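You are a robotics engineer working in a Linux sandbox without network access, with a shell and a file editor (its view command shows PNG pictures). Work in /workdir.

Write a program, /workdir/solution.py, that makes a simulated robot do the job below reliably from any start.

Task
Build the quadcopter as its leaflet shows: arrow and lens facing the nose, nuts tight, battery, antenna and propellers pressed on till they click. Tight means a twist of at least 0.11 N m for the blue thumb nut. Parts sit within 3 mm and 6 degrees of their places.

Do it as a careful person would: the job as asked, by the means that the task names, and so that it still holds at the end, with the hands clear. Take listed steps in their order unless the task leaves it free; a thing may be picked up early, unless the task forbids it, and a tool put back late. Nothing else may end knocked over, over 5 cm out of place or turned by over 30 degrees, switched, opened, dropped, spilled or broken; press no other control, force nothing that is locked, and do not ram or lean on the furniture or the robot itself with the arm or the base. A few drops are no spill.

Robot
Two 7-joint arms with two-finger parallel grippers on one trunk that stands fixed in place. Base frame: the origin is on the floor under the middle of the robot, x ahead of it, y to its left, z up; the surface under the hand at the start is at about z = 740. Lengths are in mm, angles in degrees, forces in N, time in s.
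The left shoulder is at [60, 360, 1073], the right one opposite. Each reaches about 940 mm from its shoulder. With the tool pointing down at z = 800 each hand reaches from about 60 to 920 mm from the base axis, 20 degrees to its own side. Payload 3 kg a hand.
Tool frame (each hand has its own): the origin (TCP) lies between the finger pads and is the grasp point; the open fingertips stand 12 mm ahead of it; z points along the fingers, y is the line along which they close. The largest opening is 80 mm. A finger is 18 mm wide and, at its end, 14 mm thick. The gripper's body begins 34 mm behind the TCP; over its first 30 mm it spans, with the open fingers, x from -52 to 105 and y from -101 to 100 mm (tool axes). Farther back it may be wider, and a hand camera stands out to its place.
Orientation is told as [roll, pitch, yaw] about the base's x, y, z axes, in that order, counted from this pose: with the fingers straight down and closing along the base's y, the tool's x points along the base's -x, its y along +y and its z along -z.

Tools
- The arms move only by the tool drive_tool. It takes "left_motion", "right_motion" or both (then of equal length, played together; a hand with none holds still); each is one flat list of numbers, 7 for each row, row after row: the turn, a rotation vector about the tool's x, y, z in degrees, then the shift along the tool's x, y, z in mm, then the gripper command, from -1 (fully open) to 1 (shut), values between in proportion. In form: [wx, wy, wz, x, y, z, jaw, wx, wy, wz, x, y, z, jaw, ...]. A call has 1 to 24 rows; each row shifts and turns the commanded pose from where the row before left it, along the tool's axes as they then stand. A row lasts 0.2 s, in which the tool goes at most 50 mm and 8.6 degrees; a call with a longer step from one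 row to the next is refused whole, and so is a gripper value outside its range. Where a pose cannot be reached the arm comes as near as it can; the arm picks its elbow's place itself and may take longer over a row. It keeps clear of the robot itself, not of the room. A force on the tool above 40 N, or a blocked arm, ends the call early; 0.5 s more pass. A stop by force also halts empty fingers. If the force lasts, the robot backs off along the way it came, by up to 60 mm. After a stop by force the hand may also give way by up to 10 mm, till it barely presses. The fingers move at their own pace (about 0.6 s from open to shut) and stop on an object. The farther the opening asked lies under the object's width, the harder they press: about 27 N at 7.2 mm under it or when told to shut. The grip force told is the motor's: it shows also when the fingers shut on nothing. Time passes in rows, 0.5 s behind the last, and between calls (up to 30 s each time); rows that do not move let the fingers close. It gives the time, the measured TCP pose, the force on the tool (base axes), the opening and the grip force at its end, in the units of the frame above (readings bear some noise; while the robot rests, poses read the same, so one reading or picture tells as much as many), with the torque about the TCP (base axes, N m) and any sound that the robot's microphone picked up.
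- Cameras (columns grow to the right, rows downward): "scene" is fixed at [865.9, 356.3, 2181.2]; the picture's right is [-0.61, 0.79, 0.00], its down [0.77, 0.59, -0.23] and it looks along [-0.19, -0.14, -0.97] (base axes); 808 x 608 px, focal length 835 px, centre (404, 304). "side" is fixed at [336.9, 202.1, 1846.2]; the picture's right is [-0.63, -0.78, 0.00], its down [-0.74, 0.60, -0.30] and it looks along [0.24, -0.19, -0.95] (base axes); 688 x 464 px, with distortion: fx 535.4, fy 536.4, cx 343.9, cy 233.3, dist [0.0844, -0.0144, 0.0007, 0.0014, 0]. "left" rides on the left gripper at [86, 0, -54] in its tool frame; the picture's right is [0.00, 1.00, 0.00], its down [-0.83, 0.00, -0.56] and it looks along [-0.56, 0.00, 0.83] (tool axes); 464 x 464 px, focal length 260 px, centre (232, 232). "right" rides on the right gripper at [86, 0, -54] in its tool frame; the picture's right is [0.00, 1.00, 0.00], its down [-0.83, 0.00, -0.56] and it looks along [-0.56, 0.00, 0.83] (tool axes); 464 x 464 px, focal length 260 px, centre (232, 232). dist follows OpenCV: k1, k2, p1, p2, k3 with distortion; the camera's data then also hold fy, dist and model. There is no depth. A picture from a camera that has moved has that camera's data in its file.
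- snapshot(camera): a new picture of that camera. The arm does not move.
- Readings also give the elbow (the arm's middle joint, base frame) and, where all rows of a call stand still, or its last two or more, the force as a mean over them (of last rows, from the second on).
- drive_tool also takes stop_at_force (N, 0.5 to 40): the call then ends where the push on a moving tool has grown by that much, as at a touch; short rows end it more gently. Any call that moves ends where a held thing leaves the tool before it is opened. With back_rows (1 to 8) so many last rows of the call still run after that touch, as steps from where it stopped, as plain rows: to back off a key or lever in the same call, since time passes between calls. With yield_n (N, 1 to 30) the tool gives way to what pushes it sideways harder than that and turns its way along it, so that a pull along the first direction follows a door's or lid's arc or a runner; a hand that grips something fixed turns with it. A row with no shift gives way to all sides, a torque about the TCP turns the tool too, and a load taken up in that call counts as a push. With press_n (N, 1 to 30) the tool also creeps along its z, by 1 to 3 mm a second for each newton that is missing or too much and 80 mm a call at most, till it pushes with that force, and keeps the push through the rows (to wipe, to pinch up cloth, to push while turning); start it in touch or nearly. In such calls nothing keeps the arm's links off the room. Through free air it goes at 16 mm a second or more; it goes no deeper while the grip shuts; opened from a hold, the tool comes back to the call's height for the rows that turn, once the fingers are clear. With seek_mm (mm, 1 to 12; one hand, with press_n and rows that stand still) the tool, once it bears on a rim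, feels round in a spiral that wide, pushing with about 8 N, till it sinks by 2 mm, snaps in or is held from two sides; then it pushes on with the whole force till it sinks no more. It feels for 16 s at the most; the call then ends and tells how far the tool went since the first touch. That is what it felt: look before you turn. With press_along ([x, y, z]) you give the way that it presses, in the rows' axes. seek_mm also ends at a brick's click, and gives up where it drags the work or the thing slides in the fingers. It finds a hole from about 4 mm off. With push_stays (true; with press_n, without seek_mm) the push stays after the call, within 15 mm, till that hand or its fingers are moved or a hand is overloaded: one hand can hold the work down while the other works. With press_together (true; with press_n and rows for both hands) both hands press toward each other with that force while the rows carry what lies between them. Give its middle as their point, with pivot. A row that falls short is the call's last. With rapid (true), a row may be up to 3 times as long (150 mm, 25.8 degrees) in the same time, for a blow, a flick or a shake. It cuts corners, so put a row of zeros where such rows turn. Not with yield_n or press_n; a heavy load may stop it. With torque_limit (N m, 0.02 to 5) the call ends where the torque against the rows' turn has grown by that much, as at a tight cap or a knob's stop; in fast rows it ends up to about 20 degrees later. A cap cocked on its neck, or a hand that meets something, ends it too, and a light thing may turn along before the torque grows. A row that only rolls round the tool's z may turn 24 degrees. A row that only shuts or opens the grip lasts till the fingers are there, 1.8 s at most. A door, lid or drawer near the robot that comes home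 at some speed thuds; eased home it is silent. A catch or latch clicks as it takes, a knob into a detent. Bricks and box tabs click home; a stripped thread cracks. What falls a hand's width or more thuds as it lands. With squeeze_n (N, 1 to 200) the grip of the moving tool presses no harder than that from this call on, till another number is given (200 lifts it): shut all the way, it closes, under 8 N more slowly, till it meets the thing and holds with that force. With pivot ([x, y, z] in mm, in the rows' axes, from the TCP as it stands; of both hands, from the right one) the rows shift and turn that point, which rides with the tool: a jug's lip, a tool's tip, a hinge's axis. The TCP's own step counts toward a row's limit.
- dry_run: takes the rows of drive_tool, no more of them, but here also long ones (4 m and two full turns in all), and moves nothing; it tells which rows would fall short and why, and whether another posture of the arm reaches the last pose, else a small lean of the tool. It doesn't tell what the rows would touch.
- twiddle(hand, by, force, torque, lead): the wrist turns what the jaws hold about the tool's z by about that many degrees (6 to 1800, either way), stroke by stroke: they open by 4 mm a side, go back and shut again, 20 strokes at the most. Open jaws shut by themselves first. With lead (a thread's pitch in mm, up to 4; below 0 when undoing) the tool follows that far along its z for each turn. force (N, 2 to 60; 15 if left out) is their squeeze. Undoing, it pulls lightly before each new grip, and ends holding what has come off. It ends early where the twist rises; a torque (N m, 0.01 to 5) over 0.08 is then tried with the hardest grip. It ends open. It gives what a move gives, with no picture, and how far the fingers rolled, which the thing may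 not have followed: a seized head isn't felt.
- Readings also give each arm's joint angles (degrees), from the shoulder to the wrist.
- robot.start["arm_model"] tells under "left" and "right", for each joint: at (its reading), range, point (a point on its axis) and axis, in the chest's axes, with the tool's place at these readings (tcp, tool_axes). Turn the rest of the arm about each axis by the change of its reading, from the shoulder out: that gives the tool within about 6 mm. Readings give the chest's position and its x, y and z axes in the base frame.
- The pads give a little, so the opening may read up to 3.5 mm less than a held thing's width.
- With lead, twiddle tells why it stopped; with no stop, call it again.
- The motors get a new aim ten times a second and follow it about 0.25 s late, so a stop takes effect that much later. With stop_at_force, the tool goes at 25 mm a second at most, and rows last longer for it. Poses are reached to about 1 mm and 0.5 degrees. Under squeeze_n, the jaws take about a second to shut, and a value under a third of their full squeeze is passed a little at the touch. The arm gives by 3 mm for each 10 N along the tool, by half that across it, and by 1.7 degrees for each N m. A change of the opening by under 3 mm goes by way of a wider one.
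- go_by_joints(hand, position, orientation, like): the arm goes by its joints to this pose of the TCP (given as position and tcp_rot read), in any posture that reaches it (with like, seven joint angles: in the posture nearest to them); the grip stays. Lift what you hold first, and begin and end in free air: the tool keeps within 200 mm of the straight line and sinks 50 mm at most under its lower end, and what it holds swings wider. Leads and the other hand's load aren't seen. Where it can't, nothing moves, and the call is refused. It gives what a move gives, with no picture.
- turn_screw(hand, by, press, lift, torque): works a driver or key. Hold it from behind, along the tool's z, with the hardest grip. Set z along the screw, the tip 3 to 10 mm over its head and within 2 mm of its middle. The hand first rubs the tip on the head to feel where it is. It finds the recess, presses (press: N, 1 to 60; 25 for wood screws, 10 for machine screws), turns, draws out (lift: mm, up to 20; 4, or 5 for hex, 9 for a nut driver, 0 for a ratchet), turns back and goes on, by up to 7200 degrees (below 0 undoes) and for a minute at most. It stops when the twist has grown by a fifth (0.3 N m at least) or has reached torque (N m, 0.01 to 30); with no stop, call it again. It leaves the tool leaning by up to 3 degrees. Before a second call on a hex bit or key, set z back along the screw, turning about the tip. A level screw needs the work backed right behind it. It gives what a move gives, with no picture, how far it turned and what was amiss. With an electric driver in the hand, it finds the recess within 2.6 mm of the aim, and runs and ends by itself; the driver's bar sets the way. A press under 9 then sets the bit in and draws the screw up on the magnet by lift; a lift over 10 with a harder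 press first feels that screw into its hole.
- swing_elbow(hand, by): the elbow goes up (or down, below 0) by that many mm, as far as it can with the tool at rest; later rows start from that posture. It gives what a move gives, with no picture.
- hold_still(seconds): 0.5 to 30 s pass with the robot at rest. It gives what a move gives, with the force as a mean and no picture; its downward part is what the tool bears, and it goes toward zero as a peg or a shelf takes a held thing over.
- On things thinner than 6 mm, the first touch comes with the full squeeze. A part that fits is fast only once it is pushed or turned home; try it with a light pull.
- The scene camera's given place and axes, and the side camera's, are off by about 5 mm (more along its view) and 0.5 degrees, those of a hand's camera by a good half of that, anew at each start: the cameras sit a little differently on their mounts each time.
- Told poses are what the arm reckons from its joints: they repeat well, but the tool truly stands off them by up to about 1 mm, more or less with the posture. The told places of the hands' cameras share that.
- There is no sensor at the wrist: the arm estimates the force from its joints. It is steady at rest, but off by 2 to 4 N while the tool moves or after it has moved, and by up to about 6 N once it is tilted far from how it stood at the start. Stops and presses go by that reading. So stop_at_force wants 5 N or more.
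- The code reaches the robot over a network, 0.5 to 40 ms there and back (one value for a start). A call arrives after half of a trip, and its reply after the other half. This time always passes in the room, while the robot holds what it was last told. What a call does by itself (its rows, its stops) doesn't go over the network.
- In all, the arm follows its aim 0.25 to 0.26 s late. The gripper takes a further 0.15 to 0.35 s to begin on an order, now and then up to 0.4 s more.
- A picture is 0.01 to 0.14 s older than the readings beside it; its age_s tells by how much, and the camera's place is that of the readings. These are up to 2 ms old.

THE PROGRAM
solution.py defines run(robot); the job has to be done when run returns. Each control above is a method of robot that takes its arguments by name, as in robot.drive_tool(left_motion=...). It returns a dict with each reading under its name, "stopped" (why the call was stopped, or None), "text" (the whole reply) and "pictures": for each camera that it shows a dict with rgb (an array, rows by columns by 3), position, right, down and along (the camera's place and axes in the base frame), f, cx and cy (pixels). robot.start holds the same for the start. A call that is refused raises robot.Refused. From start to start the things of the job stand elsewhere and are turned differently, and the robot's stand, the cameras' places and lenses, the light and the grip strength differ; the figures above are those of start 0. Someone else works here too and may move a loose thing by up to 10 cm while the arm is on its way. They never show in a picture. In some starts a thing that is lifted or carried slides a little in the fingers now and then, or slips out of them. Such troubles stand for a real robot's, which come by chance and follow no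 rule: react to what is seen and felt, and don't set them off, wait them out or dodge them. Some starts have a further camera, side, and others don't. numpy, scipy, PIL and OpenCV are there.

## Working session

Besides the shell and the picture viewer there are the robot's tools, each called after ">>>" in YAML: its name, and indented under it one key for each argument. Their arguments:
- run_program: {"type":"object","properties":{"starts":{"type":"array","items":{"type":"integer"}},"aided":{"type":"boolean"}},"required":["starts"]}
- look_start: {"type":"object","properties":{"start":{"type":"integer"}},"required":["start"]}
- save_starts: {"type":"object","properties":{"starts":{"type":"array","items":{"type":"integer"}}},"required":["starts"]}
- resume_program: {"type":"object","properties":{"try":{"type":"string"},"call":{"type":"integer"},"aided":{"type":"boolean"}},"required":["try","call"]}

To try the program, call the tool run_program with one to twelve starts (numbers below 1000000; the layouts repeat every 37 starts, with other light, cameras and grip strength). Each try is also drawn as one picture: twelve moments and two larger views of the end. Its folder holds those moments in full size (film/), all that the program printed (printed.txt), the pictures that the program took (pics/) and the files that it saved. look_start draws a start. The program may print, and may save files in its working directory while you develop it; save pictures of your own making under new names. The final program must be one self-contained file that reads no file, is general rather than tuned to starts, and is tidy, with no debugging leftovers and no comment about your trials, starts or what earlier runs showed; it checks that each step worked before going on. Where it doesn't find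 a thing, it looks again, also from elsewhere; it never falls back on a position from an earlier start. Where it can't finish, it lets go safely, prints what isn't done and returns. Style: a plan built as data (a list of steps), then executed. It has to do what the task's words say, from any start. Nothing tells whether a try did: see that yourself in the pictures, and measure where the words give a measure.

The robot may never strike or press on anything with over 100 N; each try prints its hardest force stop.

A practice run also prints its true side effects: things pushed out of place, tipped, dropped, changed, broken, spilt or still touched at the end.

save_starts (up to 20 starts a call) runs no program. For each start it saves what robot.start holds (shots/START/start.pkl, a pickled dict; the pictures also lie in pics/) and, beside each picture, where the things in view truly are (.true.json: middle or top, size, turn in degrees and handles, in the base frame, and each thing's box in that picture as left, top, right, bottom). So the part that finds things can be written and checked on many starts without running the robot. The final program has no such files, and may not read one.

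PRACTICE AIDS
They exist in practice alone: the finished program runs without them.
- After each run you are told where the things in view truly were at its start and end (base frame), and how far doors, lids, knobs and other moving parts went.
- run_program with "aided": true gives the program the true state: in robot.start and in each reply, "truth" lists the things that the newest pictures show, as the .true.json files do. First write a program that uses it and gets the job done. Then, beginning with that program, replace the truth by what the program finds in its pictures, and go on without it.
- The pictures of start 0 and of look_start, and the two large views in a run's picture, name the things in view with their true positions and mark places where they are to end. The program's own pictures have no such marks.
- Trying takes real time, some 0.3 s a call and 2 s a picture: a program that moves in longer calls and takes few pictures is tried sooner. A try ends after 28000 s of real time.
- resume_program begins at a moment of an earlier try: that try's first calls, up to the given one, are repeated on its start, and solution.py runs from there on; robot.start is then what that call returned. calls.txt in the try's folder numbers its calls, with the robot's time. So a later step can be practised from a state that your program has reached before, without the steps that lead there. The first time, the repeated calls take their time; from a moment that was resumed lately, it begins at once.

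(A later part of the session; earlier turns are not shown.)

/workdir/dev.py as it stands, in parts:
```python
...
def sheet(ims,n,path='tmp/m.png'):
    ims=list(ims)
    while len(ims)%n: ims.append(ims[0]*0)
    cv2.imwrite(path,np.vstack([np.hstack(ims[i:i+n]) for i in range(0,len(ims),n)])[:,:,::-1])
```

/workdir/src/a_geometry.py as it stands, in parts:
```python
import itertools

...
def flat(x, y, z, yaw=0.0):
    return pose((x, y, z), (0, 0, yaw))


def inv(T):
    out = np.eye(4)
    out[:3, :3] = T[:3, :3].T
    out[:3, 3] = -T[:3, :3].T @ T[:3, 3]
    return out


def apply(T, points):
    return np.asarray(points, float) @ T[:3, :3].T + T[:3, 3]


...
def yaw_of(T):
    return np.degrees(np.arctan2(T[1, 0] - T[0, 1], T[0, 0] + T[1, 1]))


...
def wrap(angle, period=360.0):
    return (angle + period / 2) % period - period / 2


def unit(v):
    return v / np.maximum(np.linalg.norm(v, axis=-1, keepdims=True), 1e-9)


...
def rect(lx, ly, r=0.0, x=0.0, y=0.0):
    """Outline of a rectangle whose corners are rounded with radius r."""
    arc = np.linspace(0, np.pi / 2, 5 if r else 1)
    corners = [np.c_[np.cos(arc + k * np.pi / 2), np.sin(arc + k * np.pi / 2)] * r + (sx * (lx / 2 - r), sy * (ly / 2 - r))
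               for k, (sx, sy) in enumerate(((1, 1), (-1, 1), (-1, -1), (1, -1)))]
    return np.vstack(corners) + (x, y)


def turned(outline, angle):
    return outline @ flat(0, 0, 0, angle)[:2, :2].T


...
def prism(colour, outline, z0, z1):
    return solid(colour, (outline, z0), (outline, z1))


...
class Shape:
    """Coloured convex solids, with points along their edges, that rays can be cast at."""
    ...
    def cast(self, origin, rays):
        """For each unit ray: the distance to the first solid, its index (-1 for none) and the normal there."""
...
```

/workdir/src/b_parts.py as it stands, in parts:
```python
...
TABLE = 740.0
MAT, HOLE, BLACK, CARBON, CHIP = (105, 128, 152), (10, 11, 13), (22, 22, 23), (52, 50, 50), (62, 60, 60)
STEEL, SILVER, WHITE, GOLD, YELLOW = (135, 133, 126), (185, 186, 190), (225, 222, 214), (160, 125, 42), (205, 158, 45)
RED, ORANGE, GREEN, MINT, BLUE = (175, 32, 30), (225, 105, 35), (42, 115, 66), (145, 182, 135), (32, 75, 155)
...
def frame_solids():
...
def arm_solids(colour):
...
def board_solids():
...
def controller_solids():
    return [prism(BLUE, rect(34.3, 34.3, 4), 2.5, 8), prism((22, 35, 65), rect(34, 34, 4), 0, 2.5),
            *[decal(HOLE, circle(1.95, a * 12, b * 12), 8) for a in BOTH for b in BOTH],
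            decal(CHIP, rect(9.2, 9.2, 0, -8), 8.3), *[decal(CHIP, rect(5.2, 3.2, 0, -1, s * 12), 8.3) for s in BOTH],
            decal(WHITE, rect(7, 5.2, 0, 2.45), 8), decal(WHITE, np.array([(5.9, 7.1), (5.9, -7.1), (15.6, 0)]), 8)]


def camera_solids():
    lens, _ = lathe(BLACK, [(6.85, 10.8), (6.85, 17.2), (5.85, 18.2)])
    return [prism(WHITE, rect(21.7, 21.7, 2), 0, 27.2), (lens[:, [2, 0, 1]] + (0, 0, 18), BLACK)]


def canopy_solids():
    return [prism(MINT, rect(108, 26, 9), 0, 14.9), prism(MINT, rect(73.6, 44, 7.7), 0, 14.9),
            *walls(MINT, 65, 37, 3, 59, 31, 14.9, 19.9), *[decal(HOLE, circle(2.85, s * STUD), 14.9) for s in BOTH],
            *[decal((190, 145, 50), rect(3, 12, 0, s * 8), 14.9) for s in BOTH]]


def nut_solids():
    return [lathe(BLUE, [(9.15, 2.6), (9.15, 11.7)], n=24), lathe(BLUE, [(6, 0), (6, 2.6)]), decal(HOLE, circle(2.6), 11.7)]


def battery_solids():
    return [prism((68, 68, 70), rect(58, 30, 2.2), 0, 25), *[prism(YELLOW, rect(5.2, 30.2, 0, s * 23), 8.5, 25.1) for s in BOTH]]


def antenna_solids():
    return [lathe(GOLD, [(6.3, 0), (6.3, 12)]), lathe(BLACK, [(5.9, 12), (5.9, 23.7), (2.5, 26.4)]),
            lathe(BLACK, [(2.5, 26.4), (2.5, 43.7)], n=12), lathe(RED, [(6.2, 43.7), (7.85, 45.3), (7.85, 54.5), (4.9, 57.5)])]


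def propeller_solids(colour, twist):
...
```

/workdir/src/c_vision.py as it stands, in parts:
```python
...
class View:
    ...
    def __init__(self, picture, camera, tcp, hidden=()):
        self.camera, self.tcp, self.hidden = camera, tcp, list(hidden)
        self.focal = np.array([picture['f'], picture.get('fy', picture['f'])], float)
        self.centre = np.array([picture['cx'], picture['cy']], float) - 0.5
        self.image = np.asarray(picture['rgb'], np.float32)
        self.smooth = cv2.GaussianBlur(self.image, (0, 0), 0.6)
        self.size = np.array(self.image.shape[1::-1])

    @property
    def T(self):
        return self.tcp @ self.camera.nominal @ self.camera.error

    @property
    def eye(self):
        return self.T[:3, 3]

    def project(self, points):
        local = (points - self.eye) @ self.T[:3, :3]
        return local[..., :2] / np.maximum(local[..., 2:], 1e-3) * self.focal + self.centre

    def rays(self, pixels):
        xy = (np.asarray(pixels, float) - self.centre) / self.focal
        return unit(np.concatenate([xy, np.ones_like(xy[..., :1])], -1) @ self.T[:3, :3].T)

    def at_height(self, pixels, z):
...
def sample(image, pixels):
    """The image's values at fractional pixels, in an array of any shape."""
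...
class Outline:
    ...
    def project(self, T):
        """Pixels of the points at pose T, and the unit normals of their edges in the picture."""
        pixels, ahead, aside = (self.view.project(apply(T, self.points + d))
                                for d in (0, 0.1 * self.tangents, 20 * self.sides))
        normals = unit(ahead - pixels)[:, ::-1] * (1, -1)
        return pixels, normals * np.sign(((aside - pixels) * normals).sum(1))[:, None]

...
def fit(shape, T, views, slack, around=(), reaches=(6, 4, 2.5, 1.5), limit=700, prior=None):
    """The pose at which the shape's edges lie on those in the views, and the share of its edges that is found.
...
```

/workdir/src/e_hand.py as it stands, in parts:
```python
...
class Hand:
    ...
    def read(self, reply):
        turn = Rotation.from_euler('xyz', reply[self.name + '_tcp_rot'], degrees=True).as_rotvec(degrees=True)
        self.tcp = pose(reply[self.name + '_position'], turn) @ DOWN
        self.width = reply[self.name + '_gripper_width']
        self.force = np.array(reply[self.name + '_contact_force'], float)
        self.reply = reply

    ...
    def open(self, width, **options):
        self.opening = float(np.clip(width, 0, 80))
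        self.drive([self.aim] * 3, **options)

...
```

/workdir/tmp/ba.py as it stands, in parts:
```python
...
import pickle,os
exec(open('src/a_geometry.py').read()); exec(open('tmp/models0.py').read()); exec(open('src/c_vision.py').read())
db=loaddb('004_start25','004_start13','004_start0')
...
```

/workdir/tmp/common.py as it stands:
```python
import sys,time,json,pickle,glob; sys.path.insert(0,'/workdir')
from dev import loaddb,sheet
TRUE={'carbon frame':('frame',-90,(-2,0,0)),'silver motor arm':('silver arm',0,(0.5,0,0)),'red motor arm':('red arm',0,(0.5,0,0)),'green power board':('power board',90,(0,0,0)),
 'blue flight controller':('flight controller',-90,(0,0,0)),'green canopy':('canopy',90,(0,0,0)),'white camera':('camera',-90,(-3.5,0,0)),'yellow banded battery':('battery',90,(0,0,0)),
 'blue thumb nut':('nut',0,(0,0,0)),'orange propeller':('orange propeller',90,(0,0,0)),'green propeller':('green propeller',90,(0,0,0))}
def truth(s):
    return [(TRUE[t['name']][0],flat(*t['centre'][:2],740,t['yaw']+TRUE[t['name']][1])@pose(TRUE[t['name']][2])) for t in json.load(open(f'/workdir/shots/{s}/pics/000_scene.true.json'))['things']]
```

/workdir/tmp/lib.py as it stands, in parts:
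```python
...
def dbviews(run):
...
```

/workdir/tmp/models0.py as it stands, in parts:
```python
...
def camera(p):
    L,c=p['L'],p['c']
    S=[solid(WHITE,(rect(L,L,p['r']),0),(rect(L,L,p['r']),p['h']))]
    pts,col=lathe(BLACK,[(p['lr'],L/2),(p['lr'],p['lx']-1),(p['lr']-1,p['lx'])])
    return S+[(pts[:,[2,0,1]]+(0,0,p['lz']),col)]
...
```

```bash
cd /workdir && cat > src/d_search.py <<'EOF'


# ---------------------------------------------------------------- searching the table by colour

TINTS = {  # as a camera without colour cast sees them: colour, spread by shade, spread by glare, noise
    'blue mat': (MAT, 0.18, 3, 2.6), 'green mat': ((102, 130, 122), 0.18, 3, 2.6),
    'dark': ((62, 64, 68), 0.3, 22, 5), 'white': ((195, 200, 206), 0.2, 10, 7),
    'red': ((185, 58, 52), 0.2, 25, 9), 'orange': ((211, 120, 61), 0.15, 18, 9), 'yellow': ((190, 165, 80), 0.2, 15, 10),
    'green': ((62, 118, 88), 0.15, 18, 7), 'mint': ((132, 172, 143), 0.15, 12, 6), 'blue': ((62, 105, 175), 0.22, 18, 12)}
TINT_OF = {BLACK: 'dark', CARBON: 'dark', CELL: 'dark', SILVER: 'white', WHITE: 'white', RED: 'red', ORANGE: 'orange',
           YELLOW: 'yellow', GREEN: 'green', MINT: 'mint', BLUE: 'blue'}


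def grid(xs, ys, z=0.0):
    return np.stack(np.broadcast_arrays(xs[:, None], ys[None, :], z), -1)


def balance(views):
    """Sets the gains of the views' camera so that the mat before the robot has its own colour."""
    points = grid(np.arange(330.0, 650, 8), np.arange(-250.0, 250, 8), TABLE).reshape(-1, 3)
    colours = np.vstack([view.colours(view.project(points))[view.clear(points) > 0.5] for view in views])
    views[0].camera.gains = np.array(MAT) / np.median(colours, 0)


def tints(view):
    """For each tint, how likely each pixel of the view has it; 'ground' is either mat."""
    if view.tints is None:
        image = view.smooth * view.camera.gains + 1
        chroma = np.log(image[..., ::2] / image[..., 1:2])
        level = image[..., 1]
        ground = sum(np.linalg.norm(chroma - np.log(np.array(c[::2]) / c[1]), axis=2) < 0.045
                     for c, *_ in (TINTS['blue mat'], TINTS['green mat'])) * (level > 45) * view.mask
        usual = np.median(level[ground > 0]) if ground.sum() > 500 else MAT[1]
        ground = (ground * (np.abs(np.log(level / usual)) < 0.45)).astype(np.float32)
        local = (cv2.blur(level * ground, (91, 91)) + 0.03 * usual) / (cv2.blur(ground, (91, 91)) + 0.03)
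        image *= (MAT[1] / local)[..., None]
        likely = {}
        for name, (colour, shade, glare, noise) in TINTS.items():
            root = np.linalg.inv(np.linalg.cholesky(np.outer(colour, colour) * shade ** 2 + glare ** 2 + noise ** 2 * np.eye(3)))
            likely[name] = np.exp(-0.5 * (((image - colour) @ root.T) ** 2).sum(2)) * np.linalg.det(root)
        total = sum(likely.values()) + 2e-6
        likely['ground'] = likely.pop('blue mat') + likely.pop('green mat')
        view.tints = {name: (value / total).astype(np.float32) for name, value in likely.items()}
    return view.tints


def from_above(shape, cell, margin=0.0):
    """A grid over the shape, with the height of its top (nan beside it) and the solid that is there."""
    xs, ys = (np.arange(np.floor((shape.low[k] - margin) / cell), (shape.high[k] + margin) / cell + 1) * cell for k in (0, 1))
    points, eye = grid(xs, ys), np.array([0, 0, 1e5])
    rays = unit(points.reshape(-1, 3) - eye)
    depth, which, _ = shape.cast(eye, rays)
    points[..., 2] = np.where(which >= 0, eye[2] + depth * rays[:, 2], np.nan).reshape(points.shape[:2])
    return points, which.reshape(points.shape[:2])


def pattern(shape):
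    """What a shape looks like from above: for each tint some points of its top, and a ring of ground round it."""
    points, which = from_above(shape, 1.0, 10)
    names = np.array([TINT_OF.get(tuple(colour), '') for colour in shape.colours] + [''])[which]
    outside = cv2.distanceTransform((which < 0).astype(np.uint8), cv2.DIST_L2, 5)
    groups = {name: points[cv2.distanceTransform((names == name).astype(np.uint8), cv2.DIST_L2, 5) > 1.9]
              for name in sorted(set(TINT_OF.values()))}
    groups['ground'] = np.nan_to_num(points[np.abs(outside - 6) < 0.6])
    random = np.random.default_rng(0)
    return {name: random.permutation(group)[:int(2 * len(group) ** 0.45)] for name, group in groups.items() if len(group) > 8}


class Mosaic:
    """The tints of several views laid over a patch of the table, at any height."""
    CELL, RIM = 2.5, 80

    def __init__(self, views, low, high):
        self.views, self.layers, self.pixels = views, {}, {}
        self.xs, self.ys = (np.arange(low[k] - self.RIM * self.CELL, high[k] + self.RIM * self.CELL, self.CELL) for k in (0, 1))

    def layer(self, name, z):
        z = 6 * round(z / 6)
        if (name, z) not in self.layers:
            points = grid(self.xs, self.ys, TABLE + z).astype(np.float32)
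            total, weight = np.zeros((2, *points.shape[:2]), np.float32)
            for view in self.views:
                pixels = view.project(points)
                share = view.clear(points) / ((points - view.eye) ** 2).sum(2) ** 2 * 1e11
                total += share * sample(tints(view)[name], pixels)
                weight += share
            self.layers[name, z] = (total + 0.003) / (weight + 0.01)
        return self.layers[name, z]

    def candidates(self, groups, period, count):
        """The poses on the table at which a pattern agrees best with the tints, and how well, from 0 to 1."""
        span = max(np.linalg.norm(points[:, :2], axis=1).max() for points in groups.values())
        yaws = np.linspace(0, period, int(np.radians(period) * max(span / 5, 4)) + 1, endpoint=False)
        rim, size = self.RIM, (len(self.xs) - 2 * self.RIM, len(self.ys) - 2 * self.RIM)
        best, best_yaw = np.full(size, -9, np.float32), np.zeros(size)
        weights = np.array([len(points) for points in groups.values()]) ** 0.5
        for yaw in yaws:
            score = np.zeros(size, np.float32)
            for weight, (name, points) in zip(weights / weights.sum(), groups.items()):
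                total = np.zeros(size, np.float32)
                for (i, j), z in zip(np.rint(turned(points[:, :2], yaw) / self.CELL).astype(int) + rim, points[:, 2]):
                    total += self.layer(name, z)[i:i + size[0], j:j + size[1]]
                score += np.float32(weight) * np.log(total / len(points) + 0.03)
            best_yaw[score > best] = yaw
            best = np.maximum(best, score)
        peaks = np.argwhere(best >= cv2.dilate(best, np.ones((7, 7), np.uint8)))
        peaks = peaks[np.argsort(-best[tuple(peaks.T)])[:count]]
        return [(flat(self.xs[i + rim], self.ys[j + rim], TABLE, best_yaw[i, j]), float(np.exp(best[i, j]))) for i, j in peaks]
EOF
python - <<'EOF'
s=open('src/b_parts.py').read()
s=s.replace("prism((68, 68, 70), rect(58","prism(CELL, rect(58").replace("MAT, HOLE, BLACK, CARBON, CHIP = (105, 128, 152), (10, 11, 13), (22, 22, 23), (52, 50, 50), (62, 60, 60)","MAT, HOLE, BLACK, CARBON, CHIP, CELL = (105, 128, 152), (10, 11, 13), (22, 22, 23), (52, 50, 50), (62, 60, 60), (68, 68, 70)")
open('src/b_parts.py','w').write(s)
s=open('src/c_vision.py').read()
s=s.replace("""        self.size = np.array(self.image.shape[1::-1])

    @property
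    def T(self):""","""        self.size = np.array(self.image.shape[1::-1])
        self.tints = None

    @functools.cached_property
    def mask(self):
        \"\"\"1 where the picture is not hidden by the hand or what it holds.\"\"\"
        mask = np.ones(self.size[::-1], np.uint8)
        for shape, T in self.hidden:
            for corners in shape.corners:
                outline = np.clip(self.project(apply(T, corners)), -2000, 2000).round().astype(np.int32)
                cv2.fillConvexPoly(mask, cv2.convexHull(outline), 0)
        return cv2.erode(mask, np.ones((13, 13), np.uint8), borderValue=0).astype(np.float32)

    def clear(self, points):
        return sample(self.mask, self.project(points))

    @property
    def T(self):""")
open('src/c_vision.py','w').write(s)
s=open('src/a_geometry.py').read()
s=s.replace("import itertools","import functools\nimport itertools")
open('src/a_geometry.py','w').write(s)
EOF
cat > tmp/t6.py <<'EOF'
exec(open('/workdir/tmp/lib.py').read())
SOL={'frame':(frame_solids(),360,1),'red arm':(arm_solids(RED),360,2),'silver arm':(arm_solids(SILVER),360,2),'power board':(board_solids(),180,1),'flight controller':(controller_solids(),360,1),'camera':(camera_solids(),360,1),
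 'canopy':(canopy_solids(),180,1),'nut':(nut_solids(),0,2),'battery':(battery_solids(),180,1),'antenna':(antenna_solids(),0,1),'orange propeller':(propeller_solids(ORANGE,1),180,2),'green propeller':(propeller_solids(MINT,-1),180,2)}
SH={k:Shape(v[0]) for k,v in SOL.items()}; PAT={k:pattern(S) for k,S in SH.items()}
if len(sys.argv)==1: print({k:{n:len(p) for n,p in g.items()} for k,g in PAT.items()})
for s in map(int,sys.argv[1:] or (0,)):
    vs=dbviews(f'006_start{s}'); tr=truth(s); t=time.time()
    for h in ('left','right'): balance([v for v in vs if v.h==h])
    M=Mosaic(vs,(250,-650),(1000,650))
    print('start',s)
    for k,(sol,per,n) in SOL.items():
        out=[]
        for T,c in M.candidates(PAT[k],per,n+3):
            near=sorted(vs,key=lambda v:np.linalg.norm(v.eye-T[:3,3])+1e3*(v.clear(T[None,:3,3])[0]<0.5))
            rs=[fit(SH[k],T,[v],(3,3,0.3,0.3,0.3,5),reaches=(3,2,1.5),limit=150) for v in near[:4]]
            e=np.mean([r[1] for r in rs])
            d=[(np.linalg.norm(t2[:2,3]-T[:2,3]),wrap(yaw_of(inv(t2)@T),per or 1e-3)) for k2,t2 in tr if k2==k]
            d=min(d) if d else (99,0)
            out.append(f"{c:.2f}/{e:.2f}"+(f"*({d[0]:.0f},{d[1]:.0f})" if d[0]<12 else f"[{T[0,3]:.0f},{T[1,3]:.0f}]" if k=='antenna' else ''))
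        print(f'  {k:18}',' '.join(out))
    print(time.time()-t)
    if s==0:
        sheet([ (np.dstack([M.layer(n,z)]*3)[80:-80,80:-80]*255).astype('uint8')[::-1,::-1] for n,z in (('ground',0),('dark',6),('white',24),('red',30),('green',6),('mint',6),('blue',12),('orange',6))],2)
EOF
python tmp/t6.py
```

```text
{'frame': {'dark': 114, 'orange': 15, 'ground': 36}, 'red arm': {'dark': 46, 'red': 25, 'white': 9, 'ground': 27}, 'silver arm': {'dark': 46, 'white': 26, 'ground': 27}, 'power board': {'green': 72, 'ground': 28}, 'flight controller': {'blue': 35, 'white': 12, 'ground': 20}, 'camera': {'dark': 13, 'white': 28, 'ground': 18}, 'canopy': {'mint': 78, 'ground': 27}, 'nut': {'blue': 18, 'ground': 17}, 'battery': {'dark': 49, 'yellow': 20, 'ground': 22}, 'antenna': {'red': 18, 'ground': 16}, 'orange propeller': {'orange': 43, 'white': 12, 'ground': 27}, 'green propeller': {'mint': 43, 'white': 12, 'ground': 27}}
start 0
  frame              0.74/0.66*(6,1) 0.52/0.10 0.52/0.10 0.50/0.12
  red arm            0.88/0.74*(1,2) 0.85/0.83*(3,-0) 0.52/0.27 0.44/0.20 0.40/0.15
  silver arm         0.86/0.80*(2,2) 0.82/0.72*(4,-3) 0.80/0.39 0.69/0.19 0.69/0.35
  power board        0.75/0.65*(1,-1) 0.35/0.07 0.35/0.10 0.35/0.08
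  flight controller  0.76/0.77*(2,4) 0.30/0.14 0.30/0.13 0.29/0.11
  camera             0.87/0.93*(5,-22) 0.82/0.23 0.80/0.27 0.79/0.19
  canopy             0.90/0.87*(7,3) 0.51/0.09 0.51/0.12 0.47/0.13
  nut                0.93/0.98*(8,0) 0.91/0.74*(7,-0) 0.73/0.38 0.72/0.37 0.71/0.34
  battery            0.71/0.59*(7,-2) 0.39/0.18 0.36/0.22 0.35/0.22
  antenna            0.80/0.20[880,385] 0.79/0.92[435,-78] 0.57/0.05[965,608] 0.57/0.03[975,648]
  orange propeller   0.70/0.94*(8,-0) 0.62/0.82*(7,2) 0.49/0.25 0.37/0.22 0.37/0.19
  green propeller    0.81/0.93*(7,3) 0.77/0.90*(6,-1) 0.48/0.31 0.48/0.25 0.43/0.07
19.58760356903076
```

```bash
cd /workdir && python - <<'EOF'
s=open('src/d_search.py').read()
a=s.index('    def layer(self'); b=s.index('    def candidates')
s=s[:a]+'''    def layer(self, name, z):
        level = 6 * round(z / 6)
        if level not in self.layers:
            points = grid(self.xs, self.ys, TABLE + level)
            sums, weight = dict.fromkeys(tints(self.views[0]), 0.003), 0.01
            for view in self.views:
                pixels = view.project(points).astype(np.float32)
                share = cv2.remap(view.mask, pixels, None, cv2.INTER_LINEAR)
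                share *= 1e11 / ((points - view.eye) ** 2).sum(2) ** 2
                weight = weight + share
                for tint, likely in tints(view).items():
                    sums[tint] = sums[tint] + share * cv2.remap(likely, pixels, None, cv2.INTER_LINEAR)
            self.layers[level] = {tint: total / weight for tint, total in sums.items()}
        return self.layers[level][name]

'''+s[b:]
s=s.replace("self.views, self.layers, self.pixels = views, {}, {}","self.views, self.layers = views, {}").replace("CELL, RIM = 2.5, 80","CELL, RIM = 2.5, 64")
open('src/d_search.py','w').write(s)
EOF
sed -i 's/80:-80/64:-64/g' tmp/t6.py; python tmp/t6.py 4 7 14 21 25
```

```text
start 4
  frame              0.73/0.67*(5,-1) 0.45/0.08 0.45/0.06 0.45/0.06
  red arm            0.85/0.80*(6,1) 0.83/0.68*(4,2) 0.49/0.19 0.48/0.12 0.43/0.32
  silver arm         0.91/0.79*(5,-1) 0.78/0.76*(5,3) 0.74/0.27 0.70/0.20 0.68/0.25
  power board        0.99/0.62*(4,1) 0.55/0.10 0.47/0.16 0.47/0.12
  flight controller  0.86/0.84*(4,-8) 0.36/0.15 0.33/0.26 0.31/0.15
  camera             0.86/0.18 0.82/0.29 0.81/0.10 0.81/0.87*(7,-20)
  canopy             0.92/0.87*(5,-2) 0.50/0.09 0.49/0.09 0.49/0.07
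  nut                0.91/0.95*(2,0) 0.90/0.62*(5,0) 0.77/0.40 0.68/0.34 0.67/0.37
  battery            0.50/0.67*(5,4) 0.40/0.16 0.37/0.12 0.37/0.01
  antenna            0.82/0.91[925,-368] 0.52/0.33[738,348] 0.49/0.23[955,-602] 0.48/0.18[720,210]
  orange propeller   0.67/0.87*(5,-0) 0.58/0.23 0.57/0.78*(4,-10) 0.55/0.17 0.50/0.19
  green propeller    0.86/0.83*(5,0) 0.81/0.84*(4,0) 0.58/0.13 0.56/0.13 0.55/0.06
13.139926195144653
start 7
  frame              0.80/0.70*(4,-0) 0.54/0.08 0.51/0.09 0.48/0.07
  red arm            0.82/0.77*(4,3) 0.75/0.65*(1,4) 0.50/0.17 0.46/0.08 0.45/0.07
  silver arm         0.92/0.75*(5,-1) 0.90/0.74*(3,-1) 0.72/0.08 0.71/0.07 0.70/0.12
  power board        0.91/0.54*(1,7) 0.43/0.13 0.38/0.05 0.37/0.10
  flight controller  0.86/0.61*(4,2) 0.45/0.22 0.44/0.09 0.40/0.05
  camera             0.82/0.26 0.78/0.28 0.78/0.21 0.77/0.82*(4,-0)
  canopy             0.89/0.81*(5,7) 0.57/0.10 0.55/0.08 0.49/0.07
  nut                0.81/0.42*(3,0) 0.80/0.25*(3,-0) 0.74/0.24*(8,-0) 0.70/0.29 0.65/0.37
  battery            0.75/0.74*(2,1) 0.54/0.13 0.50/0.27 0.42/0.11
  antenna            0.80/0.84[665,-332] 0.57/0.03[958,-602] 0.50/0.22[695,258] 0.48/0.33[695,242]
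  orange propeller   0.72/0.90*(4,1) 0.70/0.89*(3,2) 0.47/0.20 0.43/0.16 0.40/0.11
  green propeller    0.86/0.69*(3,-0) 0.82/0.89*(3,3) 0.61/0.36 0.54/0.43 0.47/0.04
11.589861154556274
start 14
  frame              0.73/0.49*(3,0) 0.55/0.06 0.55/0.05 0.55/0.05
  red arm            0.81/0.59*(3,0) 0.80/0.64*(3,-2) 0.64/0.24 0.40/0.23 0.40/0.22
  silver arm         0.89/0.59*(2,2) 0.82/0.58*(3,1) 0.79/0.27 0.66/0.14 0.65/0.12
  power board        0.94/0.45*(4,-1) 0.43/0.11 0.42/0.05 0.41/0.06
  flight controller  0.79/0.70*(1,-9) 0.30/0.13 0.30/0.13 0.29/0.09
  camera             0.86/0.22 0.82/0.13 0.80/0.11 0.80/0.87*(5,-6)
  canopy             0.94/0.73*(4,3) 0.52/0.07 0.51/0.08 0.49/0.09
  nut                0.88/0.98*(9,-0) 0.86/0.61*(3,-0) 0.79/0.35 0.78/0.41 0.64/0.33
  battery            0.61/0.65*(6,-4) 0.40/0.20 0.38/0.14 0.35/0.02
  antenna            0.77/0.83[732,-162] 0.58/0.24[732,145] 0.57/0.00[955,610] 0.57/0.01[985,622]
  orange propeller   0.57/0.66*(6,3) 0.50/0.84*(4,3) 0.48/0.17 0.48/0.22 0.45/0.19
  green propeller    0.88/0.89*(6,-1) 0.80/0.80*(8,0) 0.53/0.29 0.44/0.13 0.43/0.25
11.475720882415771
start 21
  frame              0.76/0.64*(2,-3) 0.56/0.09 0.53/0.06 0.50/0.09
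  red arm            0.82/0.63*(3,3) 0.74/0.58*(3,0) 0.50/0.26 0.47/0.10 0.44/0.13
  silver arm         0.88/0.66*(2,-1) 0.86/0.68*(2,2) 0.78/0.17 0.72/0.08 0.72/0.13
  power board        0.96/0.56*(3,2) 0.59/0.06 0.37/0.05 0.35/0.08
  flight controller  0.87/0.66*(1,-9) 0.51/0.05 0.49/0.06 0.48/0.05
  camera             0.93/0.29 0.90/0.83*(5,-10) 0.79/0.11 0.77/0.50
  canopy             0.95/0.77*(4,4) 0.51/0.10 0.48/0.08 0.48/0.06
  nut                0.91/0.79*(6,0) 0.84/0.38*(8,-0) 0.74/0.28 0.70/0.26 0.70/0.29
  battery            0.59/0.67*(7,-2) 0.41/0.07 0.37/0.15 0.36/0.13
  antenna            0.79/0.82[702,-358] 0.47/0.13[598,100] 0.44/0.27[755,392] 0.40/0.16[760,358]
  orange propeller   0.66/0.82*(5,2) 0.59/0.73*(5,4) 0.48/0.24 0.43/0.20 0.40/0.09
  green propeller    0.87/0.76*(6,1) 0.82/0.65*(4,-0) 0.55/0.17 0.47/0.10 0.42/0.23
11.406452178955078
start 25
  frame              0.84/0.71*(1,2) 0.58/0.09 0.44/0.12 0.42/0.02
  red arm            0.90/0.72*(2,2) 0.85/0.62*(3,0) 0.48/0.14 0.44/0.13 0.41/0.10
  silver arm         0.90/0.73*(2,0) 0.78/0.19 0.69/0.08 0.68/0.28 0.65/0.17
  power board        0.66/0.32*(2,-1) 0.44/0.05 0.37/0.06 0.37/0.06
  flight controller  0.83/0.64*(1,6) 0.62/0.16 0.56/0.09 0.43/0.07
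  camera             0.92/0.28 0.79/0.28*(5,-46) 0.78/0.09 0.76/0.45
  canopy             0.88/0.82*(3,-3) 0.54/0.08 0.48/0.06 0.33/0.08
  nut                0.94/0.77*(2,-0) 0.72/0.29 0.69/0.27 0.67/0.25 0.66/0.29
  battery            0.63/0.68*(3,1) 0.51/0.24 0.39/0.16 0.37/0.16
  antenna            0.67/0.79[595,-405] 0.58/0.32[668,315] 0.53/0.31[430,285] 0.52/0.32[430,265]
  orange propeller   0.70/0.89*(2,2) 0.68/0.85*(2,0) 0.37/0.11 0.35/0.23 0.33/0.23
  green propeller    0.91/0.88*(2,-0) 0.85/0.87*(2,-2) 0.52/0.22 0.47/0.17 0.45/0.19
11.40551209449768
```

```bash
cd /workdir && cat > tmp/t7.py <<'EOF'
exec(open('/workdir/tmp/lib.py').read())
ims=[]
for s,kinds in ((25,('silver arm','nut','camera','power board')),(7,('nut',)),(21,('nut',))):
    vs=dbviews(f'006_start{s}')
    for h in ('left','right'): balance([v for v in vs if v.h==h])
    for k,T in truth(s):
        if k not in kinds: continue
        print(s,k,T[:2,3])
        near=sorted(vs,key=lambda v:np.linalg.norm(v.eye-T[:3,3])+1e3*(v.clear(T[None,:3,3])[0]<0.5))
        for v in near[:4:2]+near[4:5]:
            c=tuple(map(float,v.project(T[:3,3]))); t=tints(v)
            ims.append(cv2.resize(cv2.getRectSubPix(v.image.astype('uint8'),(64,64),c),None,fx=3,fy=3,interpolation=cv2.INTER_NEAREST))
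            ims.append(cv2.resize(cv2.getRectSubPix((np.dstack([t['white'],t['ground'],t['blue']])*255).astype('uint8'),(64,64),c),None,fx=3,fy=3,interpolation=cv2.INTER_NEAREST))
sheet(ims,6)
EOF
python tmp/t7.py
```

```text
25 silver arm [797.5  381.07]
25 silver arm [481.04 148.5 ]
25 power board [598. -56.]
25 camera [ 473.67 -511.44]
25 nut [ 731. -186.]
25 nut [ 717. -492.]
7 nut [ 426. -275.]
7 nut [ 640. -377.]
21 nut [ 664. -322.]
21 nut [ 753. -303.]
```

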